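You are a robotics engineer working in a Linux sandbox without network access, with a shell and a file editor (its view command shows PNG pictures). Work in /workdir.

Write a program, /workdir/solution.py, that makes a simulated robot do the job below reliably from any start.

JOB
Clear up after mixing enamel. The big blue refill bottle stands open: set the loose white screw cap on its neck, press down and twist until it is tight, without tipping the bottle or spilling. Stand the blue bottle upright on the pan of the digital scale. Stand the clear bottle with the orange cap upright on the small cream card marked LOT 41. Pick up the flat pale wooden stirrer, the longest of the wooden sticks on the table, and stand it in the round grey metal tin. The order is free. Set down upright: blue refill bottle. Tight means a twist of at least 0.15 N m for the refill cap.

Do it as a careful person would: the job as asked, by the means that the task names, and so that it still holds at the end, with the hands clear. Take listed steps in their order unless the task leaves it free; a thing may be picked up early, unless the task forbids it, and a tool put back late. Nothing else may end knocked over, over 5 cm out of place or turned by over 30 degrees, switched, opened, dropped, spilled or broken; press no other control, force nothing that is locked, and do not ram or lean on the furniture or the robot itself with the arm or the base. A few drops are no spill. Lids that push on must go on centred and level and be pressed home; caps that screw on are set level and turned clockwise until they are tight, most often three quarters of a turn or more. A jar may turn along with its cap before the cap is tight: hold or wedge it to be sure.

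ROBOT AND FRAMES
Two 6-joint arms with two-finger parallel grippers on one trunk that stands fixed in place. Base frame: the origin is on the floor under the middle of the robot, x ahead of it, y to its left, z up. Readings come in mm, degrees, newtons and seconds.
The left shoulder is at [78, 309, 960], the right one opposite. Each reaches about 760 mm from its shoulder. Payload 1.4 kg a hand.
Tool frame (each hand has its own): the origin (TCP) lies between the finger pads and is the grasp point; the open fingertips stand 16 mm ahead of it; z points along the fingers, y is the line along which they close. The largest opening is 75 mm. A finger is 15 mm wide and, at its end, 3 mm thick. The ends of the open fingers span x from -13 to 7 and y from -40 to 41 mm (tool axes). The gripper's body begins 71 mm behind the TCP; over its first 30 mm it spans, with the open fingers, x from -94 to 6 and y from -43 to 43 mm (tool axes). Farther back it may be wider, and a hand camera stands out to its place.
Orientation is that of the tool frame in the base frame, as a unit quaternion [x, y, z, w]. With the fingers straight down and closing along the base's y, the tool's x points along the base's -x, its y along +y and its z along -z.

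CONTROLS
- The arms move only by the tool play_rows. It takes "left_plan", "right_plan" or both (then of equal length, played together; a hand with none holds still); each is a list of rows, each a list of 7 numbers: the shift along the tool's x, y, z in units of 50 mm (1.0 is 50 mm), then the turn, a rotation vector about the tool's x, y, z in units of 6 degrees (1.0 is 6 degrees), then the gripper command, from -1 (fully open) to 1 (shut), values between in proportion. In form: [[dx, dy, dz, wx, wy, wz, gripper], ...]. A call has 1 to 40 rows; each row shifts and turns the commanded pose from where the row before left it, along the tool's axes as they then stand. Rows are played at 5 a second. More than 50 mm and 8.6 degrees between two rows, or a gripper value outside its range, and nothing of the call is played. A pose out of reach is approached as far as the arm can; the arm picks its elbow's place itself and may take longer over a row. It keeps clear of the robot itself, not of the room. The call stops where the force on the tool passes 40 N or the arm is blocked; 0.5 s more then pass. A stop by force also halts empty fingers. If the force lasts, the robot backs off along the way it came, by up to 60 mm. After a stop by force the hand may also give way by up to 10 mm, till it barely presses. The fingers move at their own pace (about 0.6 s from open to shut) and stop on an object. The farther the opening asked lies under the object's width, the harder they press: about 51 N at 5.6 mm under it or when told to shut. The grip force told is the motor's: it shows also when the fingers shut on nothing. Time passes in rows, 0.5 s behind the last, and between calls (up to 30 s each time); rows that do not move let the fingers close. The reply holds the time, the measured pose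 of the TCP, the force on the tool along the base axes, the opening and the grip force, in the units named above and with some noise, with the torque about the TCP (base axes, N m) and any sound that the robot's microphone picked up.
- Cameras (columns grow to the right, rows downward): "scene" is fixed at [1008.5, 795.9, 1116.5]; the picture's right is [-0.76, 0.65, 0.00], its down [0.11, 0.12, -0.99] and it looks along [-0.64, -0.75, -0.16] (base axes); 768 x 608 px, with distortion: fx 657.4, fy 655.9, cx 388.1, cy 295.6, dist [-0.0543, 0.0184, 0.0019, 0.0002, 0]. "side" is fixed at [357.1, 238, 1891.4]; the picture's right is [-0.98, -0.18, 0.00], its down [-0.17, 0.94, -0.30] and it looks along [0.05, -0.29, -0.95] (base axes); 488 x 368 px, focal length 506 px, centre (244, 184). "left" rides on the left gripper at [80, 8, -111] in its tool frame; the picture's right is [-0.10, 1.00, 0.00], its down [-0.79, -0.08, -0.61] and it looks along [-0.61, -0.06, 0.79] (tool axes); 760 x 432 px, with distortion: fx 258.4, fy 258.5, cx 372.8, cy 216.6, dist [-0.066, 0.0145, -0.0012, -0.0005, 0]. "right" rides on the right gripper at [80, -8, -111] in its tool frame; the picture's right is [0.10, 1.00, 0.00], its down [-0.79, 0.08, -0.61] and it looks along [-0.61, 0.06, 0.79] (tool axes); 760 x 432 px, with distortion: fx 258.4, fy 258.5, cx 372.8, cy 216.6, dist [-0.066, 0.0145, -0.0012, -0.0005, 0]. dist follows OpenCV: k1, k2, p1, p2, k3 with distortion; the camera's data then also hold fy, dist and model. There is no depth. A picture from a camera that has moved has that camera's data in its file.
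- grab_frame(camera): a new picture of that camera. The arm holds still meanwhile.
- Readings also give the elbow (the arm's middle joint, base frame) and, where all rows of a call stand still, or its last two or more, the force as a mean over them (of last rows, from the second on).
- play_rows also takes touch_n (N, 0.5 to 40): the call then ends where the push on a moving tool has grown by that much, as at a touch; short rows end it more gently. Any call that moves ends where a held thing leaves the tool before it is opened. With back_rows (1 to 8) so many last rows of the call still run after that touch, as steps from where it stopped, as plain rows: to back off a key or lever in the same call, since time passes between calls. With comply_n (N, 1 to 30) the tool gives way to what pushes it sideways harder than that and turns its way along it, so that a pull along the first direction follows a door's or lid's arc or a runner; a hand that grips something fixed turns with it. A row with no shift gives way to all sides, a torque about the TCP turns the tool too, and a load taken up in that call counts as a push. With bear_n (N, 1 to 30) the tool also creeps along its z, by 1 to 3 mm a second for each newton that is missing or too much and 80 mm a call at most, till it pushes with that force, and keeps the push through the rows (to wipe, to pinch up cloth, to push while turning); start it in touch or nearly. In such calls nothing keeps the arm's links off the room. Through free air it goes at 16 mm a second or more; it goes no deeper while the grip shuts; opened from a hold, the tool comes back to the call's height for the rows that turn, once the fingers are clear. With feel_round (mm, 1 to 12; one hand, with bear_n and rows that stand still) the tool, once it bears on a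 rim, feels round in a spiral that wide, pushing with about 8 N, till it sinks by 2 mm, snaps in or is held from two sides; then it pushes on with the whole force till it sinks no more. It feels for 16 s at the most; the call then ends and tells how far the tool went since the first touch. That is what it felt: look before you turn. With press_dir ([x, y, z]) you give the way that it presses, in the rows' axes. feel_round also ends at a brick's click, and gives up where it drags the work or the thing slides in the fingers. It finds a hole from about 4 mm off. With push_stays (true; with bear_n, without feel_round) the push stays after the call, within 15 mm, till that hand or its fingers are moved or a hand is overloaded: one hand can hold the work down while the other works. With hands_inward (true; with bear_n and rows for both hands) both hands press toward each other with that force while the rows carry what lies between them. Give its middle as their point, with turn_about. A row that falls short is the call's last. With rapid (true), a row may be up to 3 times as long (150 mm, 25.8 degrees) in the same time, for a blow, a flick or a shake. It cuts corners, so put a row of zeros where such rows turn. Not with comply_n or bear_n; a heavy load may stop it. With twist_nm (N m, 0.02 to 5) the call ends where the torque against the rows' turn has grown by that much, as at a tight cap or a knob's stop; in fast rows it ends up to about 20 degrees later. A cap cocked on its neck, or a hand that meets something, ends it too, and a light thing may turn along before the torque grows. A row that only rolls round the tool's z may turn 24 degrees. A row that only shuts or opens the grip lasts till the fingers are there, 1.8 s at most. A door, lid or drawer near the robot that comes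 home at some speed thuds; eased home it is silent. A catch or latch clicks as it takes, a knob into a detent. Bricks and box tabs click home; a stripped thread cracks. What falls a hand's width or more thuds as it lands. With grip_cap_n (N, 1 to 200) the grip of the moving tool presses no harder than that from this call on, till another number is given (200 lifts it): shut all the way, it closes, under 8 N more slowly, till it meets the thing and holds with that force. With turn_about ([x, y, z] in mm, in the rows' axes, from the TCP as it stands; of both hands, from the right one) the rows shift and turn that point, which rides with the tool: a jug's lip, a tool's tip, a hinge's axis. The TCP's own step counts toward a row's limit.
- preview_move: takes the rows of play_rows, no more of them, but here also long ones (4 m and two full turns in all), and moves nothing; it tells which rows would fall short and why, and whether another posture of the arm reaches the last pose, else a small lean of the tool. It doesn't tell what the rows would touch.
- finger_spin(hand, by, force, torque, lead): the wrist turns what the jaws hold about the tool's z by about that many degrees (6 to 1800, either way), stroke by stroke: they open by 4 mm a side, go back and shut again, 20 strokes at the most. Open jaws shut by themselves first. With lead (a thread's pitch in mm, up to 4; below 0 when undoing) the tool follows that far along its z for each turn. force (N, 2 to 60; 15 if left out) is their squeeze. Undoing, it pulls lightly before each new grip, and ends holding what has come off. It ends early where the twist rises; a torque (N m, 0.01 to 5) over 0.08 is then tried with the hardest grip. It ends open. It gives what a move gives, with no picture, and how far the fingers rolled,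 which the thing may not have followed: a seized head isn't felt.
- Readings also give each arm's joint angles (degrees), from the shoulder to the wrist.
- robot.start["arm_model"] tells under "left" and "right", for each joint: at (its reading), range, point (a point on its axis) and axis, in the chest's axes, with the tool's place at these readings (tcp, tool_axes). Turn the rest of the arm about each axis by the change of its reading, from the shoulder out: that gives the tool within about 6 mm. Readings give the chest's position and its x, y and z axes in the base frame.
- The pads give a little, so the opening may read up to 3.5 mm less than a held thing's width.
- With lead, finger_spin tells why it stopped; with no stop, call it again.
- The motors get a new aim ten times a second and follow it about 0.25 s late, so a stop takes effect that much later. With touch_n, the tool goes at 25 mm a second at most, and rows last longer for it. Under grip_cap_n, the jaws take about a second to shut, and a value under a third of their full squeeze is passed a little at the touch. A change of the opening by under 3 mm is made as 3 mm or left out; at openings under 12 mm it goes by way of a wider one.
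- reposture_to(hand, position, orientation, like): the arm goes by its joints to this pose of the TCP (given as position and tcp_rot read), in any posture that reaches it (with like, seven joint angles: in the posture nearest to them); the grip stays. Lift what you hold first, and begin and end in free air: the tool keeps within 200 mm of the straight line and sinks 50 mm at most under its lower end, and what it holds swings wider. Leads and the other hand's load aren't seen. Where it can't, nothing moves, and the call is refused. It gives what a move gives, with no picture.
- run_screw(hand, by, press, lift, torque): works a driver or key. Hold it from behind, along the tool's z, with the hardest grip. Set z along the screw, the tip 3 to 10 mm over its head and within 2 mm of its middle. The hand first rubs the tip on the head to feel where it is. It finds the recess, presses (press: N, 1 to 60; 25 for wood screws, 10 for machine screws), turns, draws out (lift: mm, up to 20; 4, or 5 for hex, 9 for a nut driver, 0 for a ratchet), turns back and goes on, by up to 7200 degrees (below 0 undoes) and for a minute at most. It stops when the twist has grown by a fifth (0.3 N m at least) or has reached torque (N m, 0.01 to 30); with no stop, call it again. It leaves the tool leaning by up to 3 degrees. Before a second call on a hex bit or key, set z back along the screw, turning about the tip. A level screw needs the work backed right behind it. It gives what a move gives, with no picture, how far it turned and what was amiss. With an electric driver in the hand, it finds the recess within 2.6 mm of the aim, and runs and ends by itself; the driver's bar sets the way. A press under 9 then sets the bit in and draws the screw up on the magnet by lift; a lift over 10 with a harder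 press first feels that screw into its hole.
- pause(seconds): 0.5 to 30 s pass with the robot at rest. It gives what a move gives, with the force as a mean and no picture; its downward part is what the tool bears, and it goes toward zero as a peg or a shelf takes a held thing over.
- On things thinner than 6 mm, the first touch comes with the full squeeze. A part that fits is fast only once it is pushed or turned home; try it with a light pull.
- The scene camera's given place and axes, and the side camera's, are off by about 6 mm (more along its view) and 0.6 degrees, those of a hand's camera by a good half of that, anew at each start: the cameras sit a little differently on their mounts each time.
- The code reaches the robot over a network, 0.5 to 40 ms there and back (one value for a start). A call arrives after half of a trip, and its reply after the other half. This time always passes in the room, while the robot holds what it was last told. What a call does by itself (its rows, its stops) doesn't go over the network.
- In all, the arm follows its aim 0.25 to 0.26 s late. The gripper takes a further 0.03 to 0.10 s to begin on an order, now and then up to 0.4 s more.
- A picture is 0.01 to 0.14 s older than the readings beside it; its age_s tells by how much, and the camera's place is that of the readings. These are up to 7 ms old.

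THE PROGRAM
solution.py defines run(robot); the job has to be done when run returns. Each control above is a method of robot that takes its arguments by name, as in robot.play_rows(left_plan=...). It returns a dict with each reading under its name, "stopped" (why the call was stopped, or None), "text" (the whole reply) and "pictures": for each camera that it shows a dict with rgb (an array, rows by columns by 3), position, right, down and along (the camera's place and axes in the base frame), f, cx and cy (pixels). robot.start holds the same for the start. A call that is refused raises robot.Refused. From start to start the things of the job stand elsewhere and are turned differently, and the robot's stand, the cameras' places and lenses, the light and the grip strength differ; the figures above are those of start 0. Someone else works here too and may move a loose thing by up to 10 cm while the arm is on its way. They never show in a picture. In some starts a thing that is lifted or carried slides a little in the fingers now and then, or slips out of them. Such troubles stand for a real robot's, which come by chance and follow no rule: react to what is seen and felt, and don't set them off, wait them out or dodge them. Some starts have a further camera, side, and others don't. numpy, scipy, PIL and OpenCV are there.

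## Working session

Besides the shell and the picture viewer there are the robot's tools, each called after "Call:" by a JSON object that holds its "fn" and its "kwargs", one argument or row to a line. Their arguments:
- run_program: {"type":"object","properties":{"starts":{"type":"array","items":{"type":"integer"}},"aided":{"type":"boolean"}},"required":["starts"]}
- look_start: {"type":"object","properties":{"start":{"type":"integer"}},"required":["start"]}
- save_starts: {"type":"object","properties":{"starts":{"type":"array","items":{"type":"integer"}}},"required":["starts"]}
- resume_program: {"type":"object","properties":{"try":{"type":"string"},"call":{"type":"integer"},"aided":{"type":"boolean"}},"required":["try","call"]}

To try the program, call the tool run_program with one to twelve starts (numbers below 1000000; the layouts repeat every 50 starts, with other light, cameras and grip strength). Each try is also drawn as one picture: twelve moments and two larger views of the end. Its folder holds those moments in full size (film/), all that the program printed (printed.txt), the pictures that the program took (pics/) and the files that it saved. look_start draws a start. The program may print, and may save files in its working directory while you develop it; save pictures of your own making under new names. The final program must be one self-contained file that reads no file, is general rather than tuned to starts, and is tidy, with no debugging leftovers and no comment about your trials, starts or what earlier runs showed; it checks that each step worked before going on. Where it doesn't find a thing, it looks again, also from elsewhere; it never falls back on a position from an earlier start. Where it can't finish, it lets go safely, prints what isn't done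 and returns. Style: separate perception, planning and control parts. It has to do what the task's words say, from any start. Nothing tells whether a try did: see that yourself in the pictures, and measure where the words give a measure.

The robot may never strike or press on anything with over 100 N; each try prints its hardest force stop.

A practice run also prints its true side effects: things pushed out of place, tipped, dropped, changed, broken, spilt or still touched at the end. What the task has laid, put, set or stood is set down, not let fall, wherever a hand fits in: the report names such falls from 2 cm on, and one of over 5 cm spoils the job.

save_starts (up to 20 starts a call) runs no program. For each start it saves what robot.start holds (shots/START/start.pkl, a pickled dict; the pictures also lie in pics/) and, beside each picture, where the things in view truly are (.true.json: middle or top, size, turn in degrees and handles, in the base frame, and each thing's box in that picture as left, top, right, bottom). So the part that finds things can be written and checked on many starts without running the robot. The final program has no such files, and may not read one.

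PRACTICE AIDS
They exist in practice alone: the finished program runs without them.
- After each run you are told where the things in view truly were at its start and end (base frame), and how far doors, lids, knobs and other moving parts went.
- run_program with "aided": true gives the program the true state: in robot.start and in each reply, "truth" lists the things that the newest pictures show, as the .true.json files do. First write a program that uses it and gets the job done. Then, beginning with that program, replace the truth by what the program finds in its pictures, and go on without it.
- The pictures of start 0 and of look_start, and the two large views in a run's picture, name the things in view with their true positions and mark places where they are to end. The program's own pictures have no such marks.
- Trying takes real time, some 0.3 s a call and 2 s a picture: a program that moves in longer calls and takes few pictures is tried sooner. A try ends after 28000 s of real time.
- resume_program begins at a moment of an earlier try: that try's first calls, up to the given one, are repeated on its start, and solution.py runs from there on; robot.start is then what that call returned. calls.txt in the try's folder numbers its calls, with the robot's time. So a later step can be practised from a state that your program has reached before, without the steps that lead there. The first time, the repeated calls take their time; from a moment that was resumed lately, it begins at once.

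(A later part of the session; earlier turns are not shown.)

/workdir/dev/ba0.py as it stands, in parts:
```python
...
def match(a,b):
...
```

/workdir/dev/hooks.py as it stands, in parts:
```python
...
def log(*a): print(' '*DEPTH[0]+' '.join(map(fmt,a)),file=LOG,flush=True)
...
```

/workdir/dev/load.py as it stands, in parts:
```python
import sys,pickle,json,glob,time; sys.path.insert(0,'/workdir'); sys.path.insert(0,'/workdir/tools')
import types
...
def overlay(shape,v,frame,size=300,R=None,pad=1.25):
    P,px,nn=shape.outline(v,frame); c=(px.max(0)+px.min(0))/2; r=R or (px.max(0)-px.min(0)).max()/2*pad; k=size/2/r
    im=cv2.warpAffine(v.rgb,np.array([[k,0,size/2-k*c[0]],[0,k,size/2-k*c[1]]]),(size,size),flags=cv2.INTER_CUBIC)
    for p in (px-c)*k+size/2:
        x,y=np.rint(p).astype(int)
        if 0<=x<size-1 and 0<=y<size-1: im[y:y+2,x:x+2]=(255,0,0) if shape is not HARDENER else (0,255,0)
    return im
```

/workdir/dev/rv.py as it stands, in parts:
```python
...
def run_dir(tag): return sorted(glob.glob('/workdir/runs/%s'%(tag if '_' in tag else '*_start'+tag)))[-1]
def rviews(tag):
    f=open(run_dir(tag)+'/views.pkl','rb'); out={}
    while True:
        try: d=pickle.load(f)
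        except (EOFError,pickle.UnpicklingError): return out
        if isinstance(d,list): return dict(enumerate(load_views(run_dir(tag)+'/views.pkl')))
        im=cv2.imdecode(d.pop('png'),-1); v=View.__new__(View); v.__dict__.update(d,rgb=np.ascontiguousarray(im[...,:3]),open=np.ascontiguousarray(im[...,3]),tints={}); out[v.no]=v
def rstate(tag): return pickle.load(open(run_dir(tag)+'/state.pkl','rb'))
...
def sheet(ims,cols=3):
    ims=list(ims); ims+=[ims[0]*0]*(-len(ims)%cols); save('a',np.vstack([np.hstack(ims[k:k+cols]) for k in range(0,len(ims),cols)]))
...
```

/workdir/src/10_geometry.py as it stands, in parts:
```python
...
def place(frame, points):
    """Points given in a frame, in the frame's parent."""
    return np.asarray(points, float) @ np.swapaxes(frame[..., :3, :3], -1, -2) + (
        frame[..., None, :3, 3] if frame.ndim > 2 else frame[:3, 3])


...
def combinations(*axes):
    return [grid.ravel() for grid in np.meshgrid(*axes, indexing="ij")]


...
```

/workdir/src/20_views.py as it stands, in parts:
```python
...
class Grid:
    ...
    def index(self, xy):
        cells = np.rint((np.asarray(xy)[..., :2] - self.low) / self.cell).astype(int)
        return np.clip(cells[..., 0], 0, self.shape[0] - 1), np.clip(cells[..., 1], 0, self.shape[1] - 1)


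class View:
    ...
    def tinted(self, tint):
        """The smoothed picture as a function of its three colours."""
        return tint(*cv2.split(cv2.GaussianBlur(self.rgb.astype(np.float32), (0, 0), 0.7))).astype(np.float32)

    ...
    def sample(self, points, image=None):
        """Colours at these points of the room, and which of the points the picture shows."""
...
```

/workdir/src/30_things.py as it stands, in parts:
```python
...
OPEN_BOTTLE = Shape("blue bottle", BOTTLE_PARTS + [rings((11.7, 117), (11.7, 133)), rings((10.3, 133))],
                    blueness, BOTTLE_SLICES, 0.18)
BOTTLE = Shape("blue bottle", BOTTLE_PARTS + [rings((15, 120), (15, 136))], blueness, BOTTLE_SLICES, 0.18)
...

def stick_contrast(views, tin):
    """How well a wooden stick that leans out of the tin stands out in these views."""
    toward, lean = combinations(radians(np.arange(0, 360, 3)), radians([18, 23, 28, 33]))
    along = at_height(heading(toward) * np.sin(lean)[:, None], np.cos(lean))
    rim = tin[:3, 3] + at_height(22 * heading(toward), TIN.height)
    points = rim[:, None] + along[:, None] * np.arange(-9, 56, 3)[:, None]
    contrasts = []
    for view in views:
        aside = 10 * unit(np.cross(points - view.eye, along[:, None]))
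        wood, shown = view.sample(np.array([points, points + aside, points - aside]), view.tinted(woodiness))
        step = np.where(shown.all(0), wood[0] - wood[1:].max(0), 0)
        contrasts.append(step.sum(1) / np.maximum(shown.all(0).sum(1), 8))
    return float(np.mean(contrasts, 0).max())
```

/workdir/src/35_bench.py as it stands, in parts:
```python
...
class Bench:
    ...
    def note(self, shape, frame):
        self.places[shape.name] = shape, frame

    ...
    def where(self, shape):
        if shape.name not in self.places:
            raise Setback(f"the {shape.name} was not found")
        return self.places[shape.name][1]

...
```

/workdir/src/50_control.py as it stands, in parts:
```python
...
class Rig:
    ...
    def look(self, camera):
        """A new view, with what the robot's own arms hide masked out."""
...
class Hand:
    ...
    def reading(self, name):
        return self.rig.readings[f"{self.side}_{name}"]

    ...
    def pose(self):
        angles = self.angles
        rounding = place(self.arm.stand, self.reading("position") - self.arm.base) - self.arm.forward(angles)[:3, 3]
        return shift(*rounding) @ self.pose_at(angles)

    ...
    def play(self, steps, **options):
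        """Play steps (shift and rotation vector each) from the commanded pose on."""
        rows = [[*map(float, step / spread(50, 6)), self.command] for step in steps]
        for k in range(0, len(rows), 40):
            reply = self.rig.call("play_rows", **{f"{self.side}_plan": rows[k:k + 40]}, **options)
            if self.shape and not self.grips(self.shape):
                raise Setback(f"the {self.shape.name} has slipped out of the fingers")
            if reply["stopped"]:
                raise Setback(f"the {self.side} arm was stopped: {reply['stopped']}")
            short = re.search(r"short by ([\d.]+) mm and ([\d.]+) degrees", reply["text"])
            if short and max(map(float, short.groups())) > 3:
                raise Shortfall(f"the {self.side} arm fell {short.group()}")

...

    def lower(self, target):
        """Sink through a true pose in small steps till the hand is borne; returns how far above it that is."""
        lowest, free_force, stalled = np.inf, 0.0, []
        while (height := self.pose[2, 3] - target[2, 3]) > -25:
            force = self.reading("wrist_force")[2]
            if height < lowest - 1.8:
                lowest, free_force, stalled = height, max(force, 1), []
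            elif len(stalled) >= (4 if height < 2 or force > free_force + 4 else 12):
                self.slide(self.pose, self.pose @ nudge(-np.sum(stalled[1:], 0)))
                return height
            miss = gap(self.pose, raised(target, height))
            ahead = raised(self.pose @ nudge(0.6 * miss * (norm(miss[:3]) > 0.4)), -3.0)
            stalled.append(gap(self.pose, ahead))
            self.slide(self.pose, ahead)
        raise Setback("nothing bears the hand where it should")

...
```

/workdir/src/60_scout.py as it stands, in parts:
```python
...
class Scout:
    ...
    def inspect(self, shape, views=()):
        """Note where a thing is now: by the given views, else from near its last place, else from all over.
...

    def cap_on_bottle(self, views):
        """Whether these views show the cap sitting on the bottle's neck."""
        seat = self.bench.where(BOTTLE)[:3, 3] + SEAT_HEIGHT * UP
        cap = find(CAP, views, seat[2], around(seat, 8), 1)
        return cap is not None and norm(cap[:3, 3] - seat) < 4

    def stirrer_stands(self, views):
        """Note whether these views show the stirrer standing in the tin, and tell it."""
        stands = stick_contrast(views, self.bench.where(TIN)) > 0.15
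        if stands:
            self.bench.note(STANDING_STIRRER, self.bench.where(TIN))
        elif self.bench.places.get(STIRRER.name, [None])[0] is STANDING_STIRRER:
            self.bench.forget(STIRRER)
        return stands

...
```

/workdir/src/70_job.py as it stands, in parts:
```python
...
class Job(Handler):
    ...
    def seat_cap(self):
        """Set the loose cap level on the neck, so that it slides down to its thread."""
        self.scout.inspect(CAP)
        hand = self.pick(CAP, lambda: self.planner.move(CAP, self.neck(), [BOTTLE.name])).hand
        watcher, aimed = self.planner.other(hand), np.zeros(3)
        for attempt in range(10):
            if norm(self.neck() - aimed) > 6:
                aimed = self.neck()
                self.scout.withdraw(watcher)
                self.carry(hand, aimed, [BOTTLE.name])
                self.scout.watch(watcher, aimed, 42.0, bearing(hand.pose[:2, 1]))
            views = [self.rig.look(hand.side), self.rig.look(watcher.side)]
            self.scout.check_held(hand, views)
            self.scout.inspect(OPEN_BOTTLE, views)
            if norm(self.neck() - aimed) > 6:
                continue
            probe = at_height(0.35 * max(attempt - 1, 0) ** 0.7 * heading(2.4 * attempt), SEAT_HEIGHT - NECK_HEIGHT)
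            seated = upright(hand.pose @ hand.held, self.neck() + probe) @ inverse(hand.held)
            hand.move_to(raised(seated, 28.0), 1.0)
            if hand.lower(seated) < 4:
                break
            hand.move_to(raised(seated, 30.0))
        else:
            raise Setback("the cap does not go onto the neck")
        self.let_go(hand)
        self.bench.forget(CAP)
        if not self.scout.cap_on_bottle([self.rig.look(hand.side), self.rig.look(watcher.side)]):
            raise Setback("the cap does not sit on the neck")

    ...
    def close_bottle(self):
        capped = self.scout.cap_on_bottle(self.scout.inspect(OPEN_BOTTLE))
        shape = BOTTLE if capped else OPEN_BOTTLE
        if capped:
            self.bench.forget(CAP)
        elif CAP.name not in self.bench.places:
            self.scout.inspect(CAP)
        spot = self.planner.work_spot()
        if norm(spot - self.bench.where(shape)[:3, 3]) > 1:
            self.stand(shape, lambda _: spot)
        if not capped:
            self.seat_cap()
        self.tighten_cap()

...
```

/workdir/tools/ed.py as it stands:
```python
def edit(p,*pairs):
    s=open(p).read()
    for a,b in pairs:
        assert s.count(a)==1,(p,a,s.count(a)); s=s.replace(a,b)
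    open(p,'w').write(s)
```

```bash
cd /workdir && python3 tools/sl.py 028
```

```text
028_start2 
  close_bottle stand blue bottle f # held0.8/0@0.38 low-0 seat_cap held1.1/0@0.27 low9 held0.3/0@0.28 low9 held0.2/0@0.27 low9 held0.3/4@0.31 low9 held0.4/0@0.26 low-1 tighten_cap stroke(n18 0.03) stroke(n18 0.30 0.29 0.25 0.31 0.69) capz120.5 t1 
  put_away blue held0.6/0@0.31 low-1 
  put_away clear held4.4/0@0.24 low-0 
  put_away stirrer sc1.5 low1 held2.2/0@0.31 in_tin  0.76 (1.10 0.67)  review blue review stirrer in_tin  0.36 (0.36)  review clear recover 
  END calls 524 time 629.70 cpu 52.45 MB 442
028_start3 
  close_bottle stand blue bottle f # held1.7/0@0.32 low-1 seat_cap held1.2/3@0.38 low-1 tighten_cap stroke(n18 0.06) stroke(n16 0.14 0.19 0.23 0.23 0.49) capz120.9 t1 
  put_away blue held2.4/0@0.35 low2 
  put_away clear held4.5/0@0.28 low-0 
  put_away stirrer sc0.2 cf0.02/1.0 SHIFTED stirrer (v59) 53.74 SHIFTED stirrer (v60) 43.36 MOVED sc0.2 low-1 held1.8/0@0.29 in_tin  0.80 (0.96 0.83)  review blue review stirrer in_tin  0.95 (0.95)  review clear recover 
  END calls 523 time 609.00 cpu 49.94 MB 407
028_start4 
  close_bottle stand blue bottle f # held1.0/0@0.32 low-1 seat_cap held1.6/0@0.29 low9 held0.7/0@0.30 low8 held0.9/0@0.32 cf0.07/1.8 SHIFTED blue (v34 v35) 21.63 held1.6/0@0.34 low-2 **! seat_cap the cap does not sit on the neck** recover **! stick_move no arm finds room to move the stirrer** 
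  put_away clear held1.6/0@0.26 low4 
  put_away stirrer sc3.6 low-2 held8.1/1@0.28 in_tin  0.42 (0.84 0.79)  review stirrer in_tin  0.72 (0.72)  review clear 
  close_bottle cf0.18/1.0 UNSEEN blue (v60) **! inspect the white cap was not found** recover review stirrer in_tin  0.45 (0.45)  review clear 
  close_bottle cf0.20/1.0 UNSEEN blue (v82) cf0.23/2.0 **! inspect the white cap was not found** recover review stirrer in_tin  0.47 (0.47)  review clear 
  close_bottle cf0.20/1.0 UNSEEN blue (v104) cf0.23/2.0 **! inspect the white cap was not found** recover review stirrer in_tin  0.48 (0.48)  review clear recover 
  END calls 639 time 797.80 cpu 71.93 MB 450
028_start47 
  close_bottle stand blue bottle f # held1.0/0@0.39 low-2 seat_cap held0.2/0@0.29 low-1 tighten_cap stroke(n18 0.03) *SHORT (left hand out of reach, approached as far as the arm can: row 1 (row 1: the arm can't take that pose fr* **! open_to the left arm fell short by 0.0 mm and 4.0 degrees** recover 
  put_away stirrer sc7.2 low-1 lay low-1 cf0.07/0.8 UNSEEN stirrer (v47) cf0.11/1.0 SHIFTED stirrer (v48) 86.15 MOVED low-1 *look right v53 NOT LOCATED TRUE [741.0, -228.0, 924.0] tilt 179 yaw -105.0* held3.6/0@0.26 *look right v56 NOT LOCATED* in_tin  0.53 (0.71 0.46)  
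  put_away clear held4.5/0@0.27 low-0 review stirrer in_tin  0.35 (0.35)  review clear 
  close_bottle tighten_cap stroke(n3 -0.02 0.90) capz121.5 t1 
  put_away blue held1.7/0@0.30 low-2 review blue review stirrer in_tin  0.35 (0.35)  review clear recover 
  END calls 563 time 700.30 cpu 53.12 MB 484
028_start6 
  close_bottle stand blue bottle f # held1.0/0@0.39 low-1 seat_cap held0.7/0@0.35 low9 held1.0/0@0.33 low-1 tighten_cap stroke(n18 0.07) stroke(n15 0.06 0.15 0.18 0.28 0.61) capz119.5 t1 
  put_away blue held1.3/0@0.34 low1 
  put_away clear held5.1/0@0.31 low-1 SHIFTED clear (v58) 8.03 
  put_away stirrer sc5.7 low-1 lay low-0 low-0 *look right v68 NOT LOCATED TRUE [720.0, -126.0, 918.0] tilt 180 yaw -90.0* held5.4/0@0.35 *look right v71 NOT LOCATED* in_tin  0.83 (0.75 1.04)  review blue review stirrer in_tin  0.53 (0.53)  review clear recover 
  END calls 551 time 640.60 cpu 50.00 MB 414
028_start7 
  close_bottle stand blue bottle f # held0.9/0@0.42 low-1 seat_cap held0.4/0@0.24 low-1 tighten_cap stroke(n18 0.06) stroke(n15 0.07 0.09 0.20 0.31 0.48) capz120.6 t1 
  put_away blue held0.9/0@0.35 low-1 
  put_away stirrer sc5.3 low-2 lay low-0 low2 *look right v59 NOT LOCATED TRUE [688.0, -116.0, 925.0] tilt 180 yaw -105.0* held1.6/0@0.34 *look right v62 NOT LOCATED* in_tin  0.75 (0.79 0.76)  
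  put_away clear held4.3/0@0.26 low-0 review blue cf0.21/0.6 review stirrer in_tin  0.90 (0.90)  review clear recover 
  END calls 517 time 616.50 cpu 51.45 MB 404
```

```bash
cd /workdir && awk '/> seat_cap/,/> recover/' runs/028_start4/log.txt | grep -v "slide" | cut -c1-210 | tail -42; grep -n "find white" runs/028_start4/log.txt | tail -9 | cut -c1-200; grep -B8 -A1 "SHORT" runs/028_start47/log.txt | cut -c1-260; grep -h "find white cap" runs/02[478]*/log.txt | grep "88[0-9]\.[0-9]|" | sed 's/.*clar//; s/TRUE.*//' | tr '\n' ' '
```

```text
  < lower <401.0 -81.6 902.6|16.6 -18.4 y132> = 9.21 <401.5 -81.6 912.6|16.8 -18.9 y132> F[2, -2, 3] M[0.11, 0.04, 0.05] w28.7/26
  < move_to <401.0 -81.6 932.6|16.6 -18.4 y132> = None <401.3 -82.8 934.2|16.7 -18.7 y132> F[-8, 9, -3] M[-0.04, -0.09, 0.03] w28.7/26
  look left v32  TRUE [409.0, -83.0, 924.0] tilt 1 yaw 46.0
  look right v33  TRUE [409.0, -83.0, 924.0] tilt 1 yaw 46.0
  held white cap (v32 v33) <403.7 -84.9 915.2|-0.1 0.4 y-48> -> <404.3 -85.0 915.6|-0.1 0.4 y-48> 0.30 (0.30 0.31) TRUE [409.0, -83.0, 924.0] tilt 1 yaw 46.0
  > inspect blue bottle (v32 v33) #230 t251 c29
   fit blue bottle (v32 v33) <403.6 -83.3 760.2|0.0 0.0 y-48> -> <403.6 -83.3 760.2|0.0 0.0 y-48> 0.43 1.85 TRUE [409.0, -81.0, 826.0] tilt 0 yaw -118.0
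  < inspect = (v32 v33) 
  < move_to <400.5 -81.6 930.3|16.6 -18.4 y132> 1.00 = None <401.3 -81.9 930.6|16.7 -18.5 y132> F[2, -3, 2] M[0.1, 0.0, 0.0] w28.7/26
  < lower <400.5 -81.6 902.3|16.6 -18.4 y132> = 7.64 <400.1 -80.7 901.1|16.2 -18.0 y132> F[-5, 6, 4] M[0.04, 0.0, -0.02] w28.7/26
  < move_to <400.5 -81.6 932.3|16.6 -18.4 y132> = None <400.9 -82.1 932.9|16.7 -18.8 y132> F[1, -1, -1] M[-0.04, 0.03, -0.02] w28.7/26
  look left v34  TRUE [408.0, -83.0, 921.0] tilt 1 yaw 46.0
  look right v35  TRUE [407.0, -82.0, 922.0] tilt 0 yaw 46.0
  held white cap (v34 v35) <403.3 -84.2 913.5|0.0 0.4 y-48> -> <402.6 -83.9 914.0|0.0 0.4 y-48> 0.32 (0.32 0.29) TRUE [407.0, -82.0, 922.0] tilt 0 yaw 46.0
  > inspect blue bottle (v34 v35) #261 t275 c30
   fit blue bottle (v34 v35) <403.6 -83.3 760.2|0.0 0.0 y-48> -> <401.8 -84.9 760.2|0.0 0.0 y-48> 0.07 1.78 TRUE [394.0, -66.0, 826.0] tilt 0 yaw -118.0
   find blue bottle (v34 v35) <388.3 -68.1 760.2|0.0 0.0 y0> clar (0.04 0.08 0.44) contr (0.40 0.35 0.23) TRUE [394.0, -66.0, 826.0] tilt 0 yaw -118.0
   SHIFTED blue bottle (v34 v35) 21.63 <388.3 -68.1 760.2|0.0 0.0 y0> TRUE [394.0, -66.0, 826.0] tilt 0 yaw -118.0
  < inspect = (v34 v35) 
  > withdraw right #261 t275 c30
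  > carry left [388.3 -68.1 893.2] (blue bottle) #262 t280 c30
   carried left 154 155 155 154 153 <386.1 -66.7 931.2|16.3 -18.6 y131> F[6, -7, 2] M[0.04, 0.06, 0.0] w28.7/26
   < move_to <385.7 -66.7 931.3|16.6 -18.4 y132> = None <385.8 -66.5 930.5|16.6 -18.2 y132> F[-3, 3, -2] M[-0.04, -0.1, 0.0] w28.7/26
  > watch right [388.3 -68.1 893.2] 42.00 0.73 #269 t286 c30
   look right v36  TRUE [394.0, -66.0, 921.0] tilt 0 yaw 47.0
  < watch = (v36) 
  look left v37  TRUE [394.0, -66.0, 921.0] tilt 0 yaw 47.0
  look right v38  TRUE [394.0, -66.0, 921.0] tilt 0 yaw 47.0
  held white cap (v37 v38) <389.7 -67.5 914.0|-0.0 -0.1 y-48> -> <388.9 -68.2 912.8|-0.0 -0.1 y-48> 0.34 (0.34 0.31) TRUE [394.0, -66.0, 921.0] tilt 0 yaw 47.0
  > inspect blue bottle (v37 v38) #274 t291 c31
   fit blue bottle (v37 v38) <388.3 -68.1 760.2|0.0 0.0 y0> -> <388.2 -68.5 760.2|0.0 0.0 y0> 0.44 1.76 TRUE [394.0, -66.0, 826.0] tilt 0 yaw -118.0
  < inspect = (v37 v38) 
  < move_to <386.9 -65.9 930.9|16.7 -18.3 y132> 1.00 = None <387.2 -66.4 931.7|16.8 -18.3 y132> F[1, 0, 0] M[0.01, -0.01, -0.05] w28.7/27
  < lower <386.9 -65.9 902.9|16.7 -18.3 y132> = -2.03 <388.6 -66.5 901.9|17.0 -18.7 y132> F[1, -1, 3] M[0.11, 0.07, -0.01] w28.7/26
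  > let_go left #295 t308 c31
   < open_to 52 = None <388.2 -66.8 900.0|17.0 -18.7 y132> F[-1, 0, 2] M[0.04, 0.02, 0.0] w51.4/0
  look left v39 
  look right v40 
  find white cap (v39 v40) None clar () contr () TRUE [395.0, -68.0, 891.0] tilt 0 yaw 47.0
 ! seat_cap the cap does not sit on the neck
! close_bottle the cap does not sit on the neck
> recover #299 t311 c32
381:  find white cap (v62 v63 v64) None clar (0.18 0.16 0.08 0.11) contr (0.62 0.62 0.49 0.44) TRUE [395.0, -68.0, 891.0] tilt 0 yaw 47.0
422: find white cap (v82 v83) None clar () contr () TRUE [395.0, -68.0, 891.0] tilt 0 yaw 47.0
442:  find white cap (v84 v85 v86) None clar (0.22 0.08 0.07 0.08) contr (0.38 0.32 0.32 0.28) TRUE [395.0, -68.0, 891.0] tilt 0 yaw 47.0
443:  find white cap (v84 v85 v86) None clar (0.11 0.10 0.05 0.03) contr (0.38 0.32 0.29 0.29) TRUE [395.0, -68.0, 891.0] tilt 0 yaw 47.0
444:  find white cap (v84 v85 v86) None clar (0.17 0.15 0.08 0.08) contr (0.62 0.61 0.52 0.45) TRUE [395.0, -68.0, 891.0] tilt 0 yaw 47.0
485: find white cap (v104 v105) None clar (0.30) contr (0.26) TRUE [395.0, -68.0, 891.0] tilt 0 yaw 47.0
505:  find white cap (v106 v107 v108) None clar (0.23 0.11 0.06 0.07) contr (0.39 0.32 0.29 0.28) TRUE [395.0, -68.0, 891.0] tilt 0 yaw 47.0
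506:  find white cap (v106 v107 v108) None clar (0.12 0.11 0.09 0.02) contr (0.39 0.33 0.30 0.27) TRUE [395.0, -68.0, 891.0] tilt 0 yaw 47.0
507:  find white cap (v106 v107 v108) None clar (0.17 0.15 0.07 0.11) contr (0.62 0.61 0.49 0.44) TRUE [395.0, -68.0, 891.0] tilt 0 yaw 47.0
   slide <452.0 107.3 896.6|0.7 -0.8 y140> F[4, -3, 8] M[0.15, 0.27, 0.07] w28.4/35 | <446.8 111.8 842.1|60.8 -18.7 y-18> F[-1, -2, 1] M[-0.04, 0.0, -0.04] w54.6/29
   slide <452.1 106.7 896.7|0.5 -0.7 y130> F[4, -3, 7] M[0.09, 0.25, 0.12] w28.4/34 | <446.8 111.8 842.1|60.8 -18.7 y-18> F[-1, -2, 1] M[-0.01, 0.1, -0.06] w54.6/29
   slide <451.9 106.8 896.5|0.6 -0.8 y121> F[2, -2, 8] M[0.15, 0.2, 0.25] w28.4/34 | <446.8 111.8 842.1|60.8 -18.7 y-18> F[-2, -1, 1] M[-0.08, 0.03, -0.16] w54.6/29
   slide <451.9 106.9 896.5|0.7 -0.8 y116> F[7, -4, 9] M[0.15, 0.28, 0.28] w28.4/34 | <446.8 111.8 842.1|60.8 -18.7 y-18> F[-1, -2, 1] M[-0.05, 0.08, -0.19] w54.6/29
   slide <451.8 107.1 896.4|0.7 -0.8 y111> F[5, -4, 9] M[0.13, 0.25, 0.33] w28.4/34 | <446.8 111.8 842.1|60.8 -18.7 y-18> F[-1, -2, 2] M[-0.07, 0.13, -0.19] w54.6/28
   slide <451.2 106.6 896.3|0.6 -0.8 y107> F[2, -2, 7] M[0.07, 0.2, 0.44] w28.4/34 | <446.8 111.8 842.1|60.8 -18.7 y-18> F[0, -2, 1] M[-0.06, 0.12, -0.33] w54.6/29
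   slide <451.0 106.9 896.1|0.7 -0.8 y102> F[2, -2, 7] M[0.11, 0.27, 0.5] w28.4/35 | <446.6 111.8 842.1|60.8 -18.7 y-19> F[-1, -3, 1] M[-0.05, 0.13, -0.44] w53.7/30
   slide <450.4 108.2 897.2|0.3 -0.7 y102> F[-10, 5, 0] M[0.04, -0.06, 0.55] w28.4/35 | <446.6 111.8 842.2|60.8 -18.7 y-18> F[0, -2, 1] M[-0.18, 0.01, -0.49] w53.7/30
    SHORT (left hand out of reach, approached as far as the arm can: row 1 (row 1: the arm can't take that pose from this posture; short by 0.0 mm and 4.0 degrees))
   ! open_to the left arm fell short by 0.0 mm and 4.0 degrees
 (0.44) contr (0.43)   (0.41) contr (0.63)   (0.44) contr (0.53)   (0.50) contr (0.59)   (0.50) contr (0.58)   (0.49) contr (0.59)   (0.42) contr (0.56)   (0.42) contr (0.38)   (0.38) contr (0.57)   (0.43) contr (0.53)   (0.43) contr (0.65)   (0.38) contr (0.70)   (0.42) contr (0.65)   (0.39) contr (0.48)   (0.44) contr (0.52)   (0.48) contr (0.59)   (0.44) contr (0.65)   (0.42) contr (0.87)  
```

```bash
cd /workdir && python3 dev/rv.py 028_start4 32 33 34 35 38 39 60 61 62
```

```text
(no output)
```

View /workdir/view/a.png

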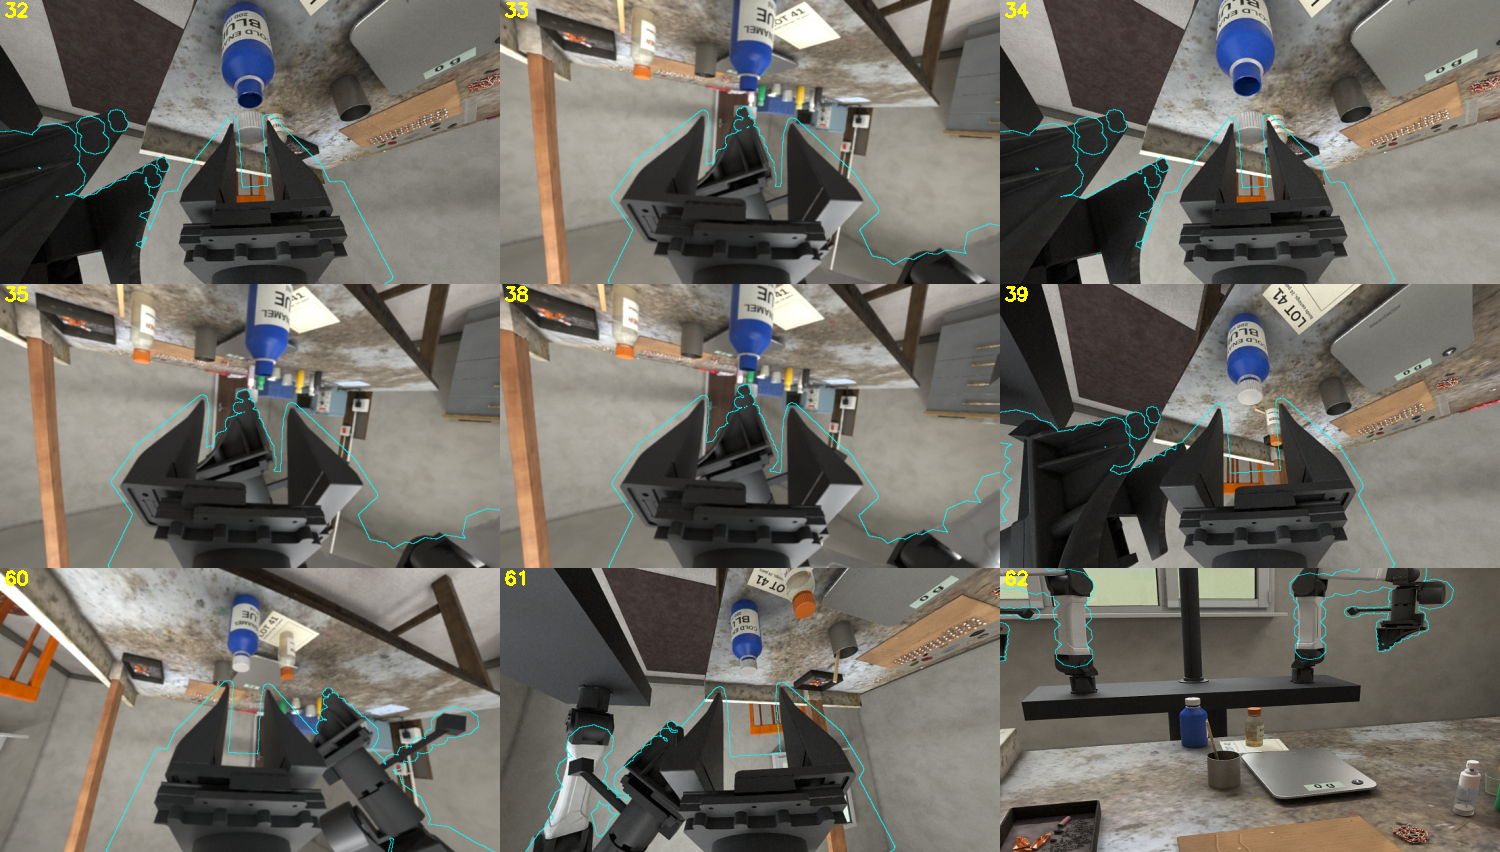

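```bash
cd /workdir && grep -B24 -A2 "< lower.*= 7.64" runs/028_start4/log.txt | cut -c1-150; cat > /tmp/a.py <<'E'
import sys,re; sys.path.insert(0,'/workdir/dev')
from rv import *
R=[]
for tag in sorted(glob.glob('runs/02[478]_*')):
    tag=tag.split('/')[-1]; V=rviews(tag); D=rstate(tag); L=open(run_dir(tag)+'/log.txt').read().splitlines(); calls=sorted(D['states'])
    for i,l in enumerate(L):
        m=re.match(r'\s*find white cap \((v[\d v]+)\)',l)
        if not m or len(m.group(1).split())>2: continue
        views=[V[int(x)] for x in re.findall(r'v(\d+)',m.group(1))]; c=views[-1].note['call']
        if not (L[i-1].strip().startswith('< inspect') or 'let_go' in ' '.join(L[i-7:i])): continue
        f=D['states'][min(k for k in calls if k>=c)]['places']['blue bottle'][1]
        pts=f[:3,3]+np.array([(x,y,z) for x in (-4,0,4) for y in(-4,0,4) for z in (126,129,132)])
        S=[v.sample(pts,v.tinted(blueness)) for v in views]
        t=views[-1].note['truth'].get('refill cap'); 
        R.append('%s%s:%s'%(tag[9:],'+' if t and t['centre'][2]>850 else '-' if t else '?','/'.join('%.2f'%a[b].mean() if b.any() else 'x' for a,b in S)))
print(*R)
V=rviews('028_start4'); D=rstate('028_start4'); f=D['states'][max(D['states'])]['places']['blue bottle'][1]
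sheet([overlay(BOTTLE,V[k],f,330) for k in (60,61,82,83)],4)
E
python3 /tmp/a.py
```

```text
   fit blue bottle (v32 v33) <403.6 -83.3 760.2|0.0 0.0 y-48> -> <403.6 -83.3 760.2|0.0 0.0 y-48> 0.43 1.85 TRUE [409.0, -81.0, 826.0] tilt 0 yaw -118
  < inspect = (v32 v33) 
  < move_to <400.5 -81.6 930.3|16.6 -18.4 y132> 1.00 = None <401.3 -81.9 930.6|16.7 -18.5 y132> F[2, -3, 2] M[0.1, 0.0, 0.0] w28.7/26
   slide <401.9 -81.4 928.1|16.6 -18.4 y132> F[1, -2, 2] M[0.06, 0.04, 0.06] w28.7/26 
   slide <400.2 -81.3 923.2|16.3 -18.2 y132> F[2, -3, 2] M[0.09, 0.01, -0.01] w28.7/26 
   slide <400.0 -82.1 920.5|16.4 -18.3 y132> F[6, -5, 2] M[0.05, 0.0, 0.01] w28.7/26 
   slide <400.6 -81.3 916.8|16.4 -18.2 y132> F[2, -2, 2] M[0.04, 0.03, 0.03] w28.7/26 
   slide <400.9 -82.1 912.8|16.7 -18.5 y132> F[9, -8, 4] M[0.07, 0.07, 0.01] w28.7/26 
   slide <401.0 -81.6 911.8|16.8 -18.5 y132> F[-5, 5, 0] M[0.1, -0.06, 0.05] w28.7/26 
   slide <400.6 -82.3 912.1|16.8 -18.6 y132> F[3, -3, 4] M[0.06, 0.04, 0.01] w28.7/26 
   slide <401.3 -82.8 912.0|17.2 -19.0 y132> F[4, -4, 5] M[0.14, 0.05, 0.01] w28.7/26 
   slide <400.8 -81.9 911.4|16.9 -18.8 y132> F[-4, 4, 0] M[0.04, 0.01, 0.01] w28.7/26 
   slide <400.8 -82.0 911.3|16.9 -18.7 y132> F[-5, 6, 1] M[0.04, -0.04, -0.02] w28.7/26 
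   slide <401.1 -81.9 911.2|16.9 -18.8 y132> F[-1, 2, 5] M[0.12, 0.02, -0.01] w28.7/26 
   slide <401.2 -82.2 911.2|17.1 -18.8 y132> F[-2, 2, 3] M[0.12, -0.03, 0.03] w28.7/25 
   slide <401.0 -82.4 911.0|17.0 -18.7 y132> F[-1, 2, 5] M[0.13, 0.08, -0.01] w28.7/27 
   slide <401.6 -82.2 910.8|17.0 -18.7 y132> F[-2, 3, 6] M[0.12, 0.06, 0.0] w28.7/26 
   slide <403.4 -84.4 910.6|17.4 -19.1 y132> F[-6, 6, 4] M[0.1, -0.06, -0.01] w28.7/26 
   slide <403.7 -84.5 910.8|17.5 -19.1 y132> F[1, 0, 8] M[0.18, 0.03, 0.0] w28.7/26 
   slide <402.1 -82.9 910.3|17.2 -18.9 y132> F[-6, 5, 6] M[0.15, -0.15, 0.03] w28.7/27 
   slide <403.8 -83.6 910.3|17.5 -19.2 y132> F[-4, 5, 8] M[0.17, -0.12, 0.03] w28.7/26 
   slide <402.3 -83.3 910.0|17.2 -19.0 y132> F[-3, 4, 9] M[0.24, -0.11, 0.04] w28.7/26 
   slide <402.9 -82.4 909.9|17.2 -18.9 y132> F[-2, 2, 11] M[0.2, -0.07, 0.02] w28.7/26 
   slide <400.1 -80.7 901.1|16.2 -18.0 y132> F[-5, 6, 4] M[0.04, 0.0, -0.02] w28.7/26 
  < lower <400.5 -81.6 902.3|16.6 -18.4 y132> = 7.64 <400.1 -80.7 901.1|16.2 -18.0 y132> F[-5, 6, 4] M[0.04, 0.0, -0.02] w28.7/26
  < move_to <400.5 -81.6 932.3|16.6 -18.4 y132> = None <400.9 -82.1 932.9|16.7 -18.8 y132> F[1, -1, -1] M[-0.04, 0.03, -0.02] w28.7/26
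  look left v34  TRUE [408.0, -83.0, 921.0] tilt 1 yaw 46.0
20-:1.00 20+:0.00/0.00 26-:1.00 26+:0.00/0.00 35-:1.00 35-:1.00 35-:1.00 35-:1.00 47-:1.00 47+:0.00/0.00 47+:0.00 47+:0.00 47+:0.00 6-:1.00 6+:0.00/0.00 8-:1.00 20-:1.00 20+:0.00/0.00 35-:1.00 35+:0.00/0.00 47-:1.00 47+:0.00/0.00 6-:1.00 6+:0.00/0.00 8-:1.00 8+:0.00/0.00 2-:0.98 2+:0.00/0.00 3-:1.00 3+:0.00/0.00 4-:1.00 4+:0.00/0.00 4+:0.00/0.00 4+:0.00/0.00 4+:0.00/0.00 47-:1.00 47+:0.00/0.00 47+:0.00 6-:1.00 6+:0.00/0.00 7-:1.00 7+:0.00/0.00
```

View /workdir/view/a.png

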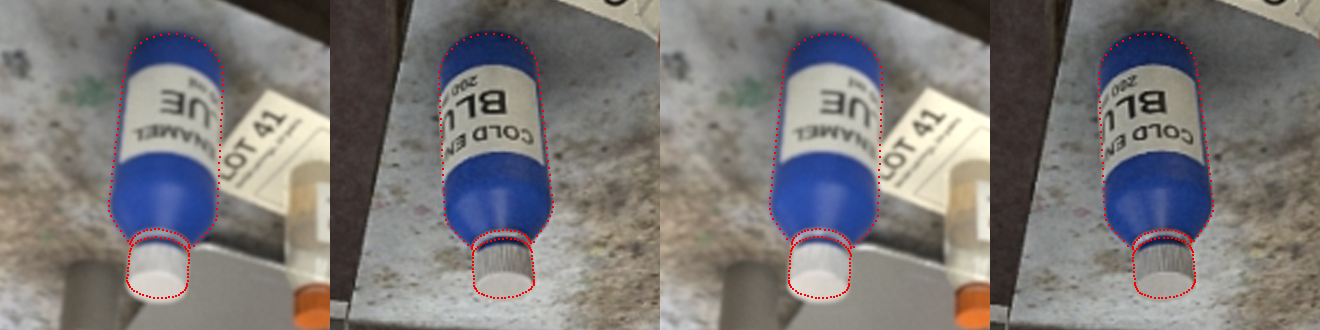

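```bash
cd /workdir && cat > /tmp/e.py <<'E'
import sys; sys.path.insert(0,'/workdir/tools')
from ed import edit
s=open('src/60_scout.py').read()
a=s.index('    def cap_on_bottle(self'); b=s.index('    def stirrer_stands(self')
open('src/60_scout.py','w').write(s[:a]+s[b:])
edit('src/30_things.py',
('''def stick_contrast(views, tin):''','''def neck_covered(views, bottle):
    """Whether the cap hides the blue neck in these views."""
    points = place(bottle, np.transpose(combinations([-4, 0, 4], [-4, 0, 4], [126, 129, 132])))
    samples = [view.sample(points, view.tinted(blueness)) for view in views]
    blue = np.concatenate([values[shown] for values, shown in samples])
    return len(blue) > 0 and blue.mean() < 0.5


def stick_contrast(views, tin):'''))
edit('src/50_control.py',
('''            if short and max(map(float, short.groups())) > 3:''','''            if short and (float(short[1]) > 3 or float(short[2]) > 7):'''),
('''    def lower(self, target):
        """Sink through a true pose in small steps till the hand is borne; returns how far above it that is."""
        lowest, free_force, stalled = np.inf, 0.0, []
''','''    def lower(self, target, expected=2.0):
        """Sink through a true pose in small steps till the hand is borne; returns how far above it that is.

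        Friction also holds the arm up for some steps, so a halt above the `expected` height has to last longer.
        """
        lowest, stalled = np.inf, []
'''),
('''            force = self.reading("wrist_force")[2]
''',''),
('lowest, free_force, stalled = height, max(force, 1), []','lowest, stalled = height, []'),
('(4 if height < 2 or force > free_force + 4 else 12)','(4 if height < expected or self.reading("wrist_force")[2] > 7 else 12)'),
('                return height\n','                return min(height, self.pose[2, 3] - target[2, 3])\n'))
edit('src/70_job.py',
('if hand.lower(seated) < 4:','if hand.lower(seated, 12.0) < 6:'),
('if not self.scout.cap_on_bottle([self.rig.look(hand.side), self.rig.look(watcher.side)]):',
 'if not neck_covered([self.rig.look(hand.side), self.rig.look(watcher.side)], self.bench.where(BOTTLE)):'),
('capped = self.scout.cap_on_bottle(self.scout.inspect(OPEN_BOTTLE))','capped = neck_covered(self.scout.inspect(OPEN_BOTTLE), self.bench.where(BOTTLE))'))
E
python3 /tmp/e.py && ./build.sh dev/hooks.py
```

```text
(no output)
```

Call:
{"fn": "run_program", "kwargs": {
  "starts": [4,9,10,11,12,13,15,16],
  "aided": true
}}

```text
start 4: the program ran to its end; ended at 627 s after 540 calls; force stops 0; side effects: none; picture: runs/029_start4/film.png
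truly, at the start (base frame, mm): blue refill bottle middle [469.0, 331.0, 826.0], turned -66.0 degrees; digital scale pan top [612.0, 80.0, 778.0], turned 90.0 degrees; hardener bottle middle [578.0, -196.0, 814.0], turned 177.0 degrees; lot card middle [434.0, 47.0, 760.0], turned 175.0 degrees; wooden stirrer middle [620.0, -230.0, 762.0], turned 90.0 degrees; stick tin middle [633.0, -57.0, 795.0], turned 152.0 degrees; bottle cap middle [578.0, -196.0, 864.0], turned 177.0 degrees
truly, at the end (base frame, mm): blue refill bottle middle [622.0, 79.0, 844.0], turned -92.0 degrees; digital scale pan top [612.0, 80.0, 778.0], turned 90.0 degrees; hardener bottle middle [435.0, 50.0, 815.0], turned -152.0 degrees; lot card middle [434.0, 47.0, 760.0], turned 175.0 degrees; wooden stirrer middle [616.0, -63.0, 832.0], turned 4.0 degrees; stick tin middle [633.0, -57.0, 795.0], turned 152.0 degrees
truly, parts that move: digital scale tare button slides from 0 (shut) to 2 (open) mm: -0 at the start, -0 to -0 on the way, -0 at the end; spray button slides from 0 (shut) to 5 (open) mm: -0 at the start, -0 to -0 on the way, -0 at the end
The job is done.

start 9: the program ran to its end; ended at 685 s after 605 calls; force stops 0; side effects: none; picture: runs/029_start9/film.png
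truly, at the start (base frame, mm): blue refill bottle middle [450.0, 332.0, 826.0], turned 81.0 degrees; digital scale pan top [612.0, 80.0, 778.0], turned 90.0 degrees; hardener bottle middle [376.0, -68.0, 814.0], turned 162.0 degrees; lot card middle [509.0, -151.0, 760.0], turned 111.0 degrees; wooden stirrer middle [620.0, -230.0, 762.0], turned 90.0 degrees; stick tin middle [710.0, -66.0, 795.0], turned 138.0 degrees; bottle cap middle [376.0, -68.0, 864.0], turned 162.0 degrees
truly, at the end (base frame, mm): blue refill bottle middle [615.0, 78.0, 844.0], turned 56.0 degrees; digital scale pan top [612.0, 80.0, 778.0], turned 90.0 degrees; hardener bottle middle [606.0, -157.0, 815.0], turned 141.0 degrees; lot card middle [602.0, -157.0, 760.0], turned 111.0 degrees; wooden stirrer middle [727.0, -68.0, 825.0], turned -101.0 degrees; stick tin middle [710.0, -66.0, 795.0], turned 138.0 degrees
truly, parts that move: digital scale tare button slides from 0 (shut) to 2 (open) mm: -0 at the start, -0 to -0 on the way, -0 at the end; spray button slides from 0 (shut) to 5 (open) mm: -0 at the start, -0 to -0 on the way, -0 at the end
The job is done.

start 10: the program ran to its end; ended at 617 s after 530 calls; force stops 0; side effects: none; picture: runs/029_start10/film.png
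truly, at the start (base frame, mm): blue refill bottle middle [607.0, 208.0, 826.0], turned -45.0 degrees; digital scale pan top [562.0, 30.0, 778.0], turned 90.0 degrees; hardener bottle middle [437.0, -215.0, 814.0], turned -119.0 degrees; lot card middle [376.0, -26.0, 760.0], turned 168.0 degrees; wooden stirrer middle [570.0, -280.0, 762.0], turned 90.0 degrees; stick tin middle [683.0, -227.0, 795.0], turned -75.0 degrees; bottle cap middle [437.0, -215.0, 864.0], turned -119.0 degrees; bottle cap middle [615.0, 430.0, 852.0], turned 90.0 degrees; black enamel bottle middle [615.0, 430.0, 808.0], turned 90.0 degrees; digital scale middle [580.0, 30.0, 769.0], turned 90.0 degrees; refill cap middle [540.0, 240.0, 768.0], turned 90.0 degrees; bottle cap middle [675.0, 485.0, 852.0], turned 90.0 degrees; bottle cap middle [670.0, 375.0, 852.0], turned 90.0 degrees
truly, at the end (base frame, mm): blue refill bottle middle [564.0, 29.0, 844.0], turned -63.0 degrees; digital scale pan top [562.0, 30.0, 778.0], turned 90.0 degrees; hardener bottle middle [376.0, -24.0, 815.0], turned -92.0 degrees; lot card middle [376.0, -26.0, 760.0], turned 168.0 degrees; wooden stirrer middle [680.0, -243.0, 825.0], turned 170.0 degrees; stick tin middle [683.0, -227.0, 795.0], turned -75.0 degrees
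truly, parts that move: digital scale tare button slides from 0 (shut) to 2 (open) mm: -0 at the start, -0 to -0 on the way, -0 at the end; spray button slides from 0 (shut) to 5 (open) mm: -0 at the start, -0 to -0 on the way, -0 at the end
The job is done.

start 11: the program ran to its end; ended at 664 s after 562 calls; force stops 0; side effects: none; picture: runs/029_start11/film.png
truly, at the start (base frame, mm): blue refill bottle middle [495.0, 167.0, 826.0], turned 1.0 degrees; digital scale pan top [562.0, 30.0, 778.0], turned 90.0 degrees; hardener bottle middle [533.0, -213.0, 814.0], turned 147.0 degrees; lot card middle [368.0, -61.0, 760.0], turned 27.0 degrees; wooden stirrer middle [570.0, -280.0, 762.0], turned 90.0 degrees; stick tin middle [703.0, -206.0, 795.0], turned -6.0 degrees; bottle cap middle [533.0, -213.0, 864.0], turned 147.0 degrees; bottle cap middle [615.0, 430.0, 852.0], turned 90.0 degrees; black enamel bottle middle [615.0, 430.0, 808.0], turned 90.0 degrees; digital scale middle [580.0, 30.0, 769.0], turned 90.0 degrees; refill cap middle [540.0, 240.0, 768.0], turned 90.0 degrees; bottle cap middle [675.0, 485.0, 852.0], turned 90.0 degrees; bottle cap middle [670.0, 375.0, 852.0], turned 90.0 degrees
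truly, at the end (base frame, mm): blue refill bottle middle [566.0, 28.0, 844.0], turned -10.0 degrees; digital scale pan top [562.0, 30.0, 778.0], turned 90.0 degrees; hardener bottle middle [367.0, -62.0, 815.0], turned 174.0 degrees; lot card middle [368.0, -61.0, 760.0], turned 27.0 degrees; wooden stirrer middle [702.0, -206.0, 834.0], turned -120.0 degrees; stick tin middle [703.0, -206.0, 795.0], turned -6.0 degrees; bottle cap middle [615.0, 430.0, 852.0], turned 90.0 degrees; bottle cap middle [367.0, -62.0, 865.0], turned 174.0 degrees
truly, parts that move: digital scale tare button slides from 0 (shut) to 2 (open) mm: -0 at the start, -0 to -0 on the way, -0 at the end; spray button slides from 0 (shut) to 5 (open) mm: -0 at the start, -0 to -0 on the way, -0 at the end
The job is done.

start 12: the program ran to its end; ended at 584 s after 496 calls; force stops 0; side effects: none; picture: runs/029_start12/film.png
truly, at the start (base frame, mm): blue refill bottle middle [419.0, 220.0, 826.0], turned 132.0 degrees; digital scale pan top [562.0, -20.0, 778.0], turned 90.0 degrees; hardener bottle middle [372.0, -279.0, 814.0], turned -13.0 degrees; lot card middle [350.0, -118.0, 760.0], turned 23.0 degrees; wooden stirrer middle [570.0, -330.0, 762.0], turned 90.0 degrees; stick tin middle [646.0, -257.0, 795.0], turned 4.0 degrees; bottle cap middle [372.0, -279.0, 864.0], turned -13.0 degrees; bottle cap middle [615.0, 380.0, 852.0], turned 90.0 degrees; black enamel bottle middle [615.0, 380.0, 808.0], turned 90.0 degrees; digital scale middle [580.0, -20.0, 769.0], turned 90.0 degrees; bottle cap middle [675.0, 435.0, 852.0], turned 90.0 degrees; refill cap middle [540.0, 190.0, 768.0], turned 90.0 degrees; bottle cap middle [670.0, 325.0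, 852.0], turned 90.0 degrees
truly, at the end (base frame, mm): blue refill bottle middle [563.0, -20.0, 844.0], turned 97.0 degrees; digital scale pan top [562.0, -20.0, 778.0], turned 90.0 degrees; hardener bottle middle [350.0, -116.0, 815.0], turned 16.0 degrees; lot card middle [350.0, -118.0, 760.0], turned 23.0 degrees; wooden stirrer middle [636.0, -244.0, 825.0], turned -141.0 degrees; stick tin middle [646.0, -257.0, 795.0], turned 4.0 degrees; bottle cap middle [350.0, -116.0, 865.0], turned 16.0 degrees; bottle cap middle [615.0, 380.0, 852.0], turned 90.0 degrees; black enamel bottle middle [615.0, 380.0, 808.0], turned 90.0 degrees
truly, parts that move: spray button slides from 0 (shut) to 5 (open) mm: -0 at the start, -0 to -0 on the way, -0 at the end; digital scale tare button slides from 0 (shut) to 2 (open) mm: -0 at the start, -0 to -0 on the way, -0 at the end
The job is done.

start 13: the program ran to its end; ended at 563 s after 472 calls; force stops 0; side effects: none; picture: runs/029_start13/film.png
truly, at the start (base frame, mm): blue refill bottle middle [390.0, 81.0, 826.0], turned -18.0 degrees; digital scale pan top [562.0, -20.0, 778.0], turned 90.0 degrees; hardener bottle middle [527.0, -261.0, 814.0], turned 90.0 degrees; lot card middle [410.0, -244.0, 760.0], turned 13.0 degrees; wooden stirrer middle [570.0, -330.0, 762.0], turned 90.0 degrees; stick tin middle [679.0, -242.0, 795.0], turned 135.0 degrees; bottle cap middle [527.0, -261.0, 864.0], turned 90.0 degrees; bottle cap middle [615.0, 380.0, 852.0], turned 90.0 degrees; black enamel bottle middle [615.0, 380.0, 808.0], turned 90.0 degrees; digital scale middle [580.0, -20.0, 769.0], turned 90.0 degrees; bottle cap middle [675.0, 435.0, 852.0], turned 90.0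 degrees; refill cap middle [540.0, 190.0, 768.0], turned 90.0 degrees; bottle cap middle [670.0, 325.0, 852.0], turned 90.0 degrees; white enamel bottle middle [675.0, 435.0, 808.0], turned 90.0 degrees
truly, at the end (base frame, mm): blue refill bottle middle [565.0, -20.0, 844.0], turned -39.0 degrees; digital scale pan top [562.0, -20.0, 778.0], turned 90.0 degrees; hardener bottle middle [410.0, -243.0, 815.0], turned 93.0 degrees; lot card middle [410.0, -244.0, 760.0], turned 13.0 degrees; wooden stirrer middle [662.0, -230.0, 832.0], turned -120.0 degrees; stick tin middle [679.0, -242.0, 795.0], turned 135.0 degrees; bottle cap middle [410.0, -243.0, 865.0], turned 93.0 degrees; bottle cap middle [615.0, 380.0, 852.0], turned 90.0 degrees; black enamel bottle middle [615.0, 380.0, 808.0], turned 90.0 degrees
truly, parts that move: spray button slides from 0 (shut) to 5 (open) mm: -0 at the start, -0 to -0 on the way, -0 at the end; digital scale tare button slides from 0 (shut) to 2 (open) mm: -0 at the start, -0 to -0 on the way, -0 at the end
The job is done.

start 15: the program ran to its end; ended at 532 s after 424 calls; force stops 0; side effects: none; picture: runs/029_start15/film.png
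truly, at the start (base frame, mm): blue refill bottle middle [404.0, 164.0, 826.0], turned 179.0 degrees; digital scale pan top [612.0, 30.0, 778.0], turned 90.0 degrees; hardener bottle middle [385.0, -282.0, 814.0], turned -64.0 degrees; lot card middle [401.0, 43.0, 760.0], turned -161.0 degrees; wooden stirrer middle [620.0, -280.0, 762.0], turned 90.0 degrees; stick tin middle [648.0, -134.0, 795.0], turned -172.0 degrees; bottle cap middle [385.0, -282.0, 864.0], turned -64.0 degrees; refill cap middle [590.0, 240.0, 768.0], turned 90.0 degrees; digital scale middle [630.0, 30.0, 769.0], turned 90.0 degrees
truly, at the end (base frame, mm): blue refill bottle middle [612.0, 28.0, 844.0], turned 172.0 degrees; digital scale pan top [612.0, 30.0, 778.0], turned 90.0 degrees; hardener bottle middle [402.0, 46.0, 815.0], turned -22.0 degrees; lot card middle [401.0, 43.0, 760.0], turned -161.0 degrees; wooden stirrer middle [647.0, -150.0, 825.0], turned 175.0 degrees; stick tin middle [648.0, -134.0, 795.0], turned -172.0 degrees
truly, parts that move: digital scale tare button slides from 0 (shut) to 2 (open) mm: -0 at the start, -0 to -0 on the way, -0 at the end; spray button slides from 0 (shut) to 5 (open) mm: -0 at the start, -0 to -0 on the way, -0 at the end
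Setback: the right arm fell short by 6.0 mm and 0.0 degrees.
The job is done.

start 16: the program ran to its end; ended at 569 s after 435 calls; force stops 0; side effects: none; picture: runs/029_start16/film.png
truly, at the start (base frame, mm): blue refill bottle middle [321.0, 138.0, 826.0], turned 148.0 degrees; digital scale pan top [512.0, 30.0, 778.0], turned 90.0 degrees; hardener bottle middle [325.0, -176.0, 814.0], turned 146.0 degrees; lot card middle [300.0, -46.0, 760.0], turned -180.0 degrees; wooden stirrer middle [520.0, -280.0, 762.0], turned 90.0 degrees; stick tin middle [620.0, -147.0, 795.0], turned 99.0 degrees; bottle cap middle [325.0, -176.0, 864.0], turned 146.0 degrees; refill cap middle [490.0, 240.0, 768.0], turned 90.0 degrees; digital scale middle [530.0, 30.0, 769.0], turned 90.0 degrees; digital scale tare button middle [616.0, 85.0, 779.0], slid to -0.0 (shut 0.0, open 2.0)
truly, at the end (base frame, mm): blue refill bottle middle [513.0, 29.0, 844.0], turned 145.0 degrees; digital scale pan top [512.0, 30.0, 778.0], turned 90.0 degrees; hardener bottle middle [299.0, -44.0, 815.0], turned 168.0 degrees; lot card middle [300.0, -46.0, 760.0], turned -180.0 degrees; wooden stirrer middle [617.0, -145.0, 834.0], turned -135.0 degrees; stick tin middle [620.0, -147.0, 795.0], turned 99.0 degrees; bottle cap middle [565.0, 430.0, 852.0], turned 90.0 degrees; black enamel bottle middle [565.0, 430.0, 808.0], turned 90.0 degrees; bottle cap middle [625.0, 485.0, 852.0], turned 90.0 degrees; bottle cap middle [620.0, 375.0, 852.0], turned 90.0 degrees; bottle cap middle [299.0, -44.0, 865.0], turned 168.0 degrees
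truly, parts that move: digital scale tare button slides from 0 (shut) to 2 (open) mm: -0 at the start, -0 to -0 on the way, -0 at the end; spray button slides from 0 (shut) to 5 (open) mm: -0 at the start, -0 to -0 on the way, -0 at the end
The job is done.
```

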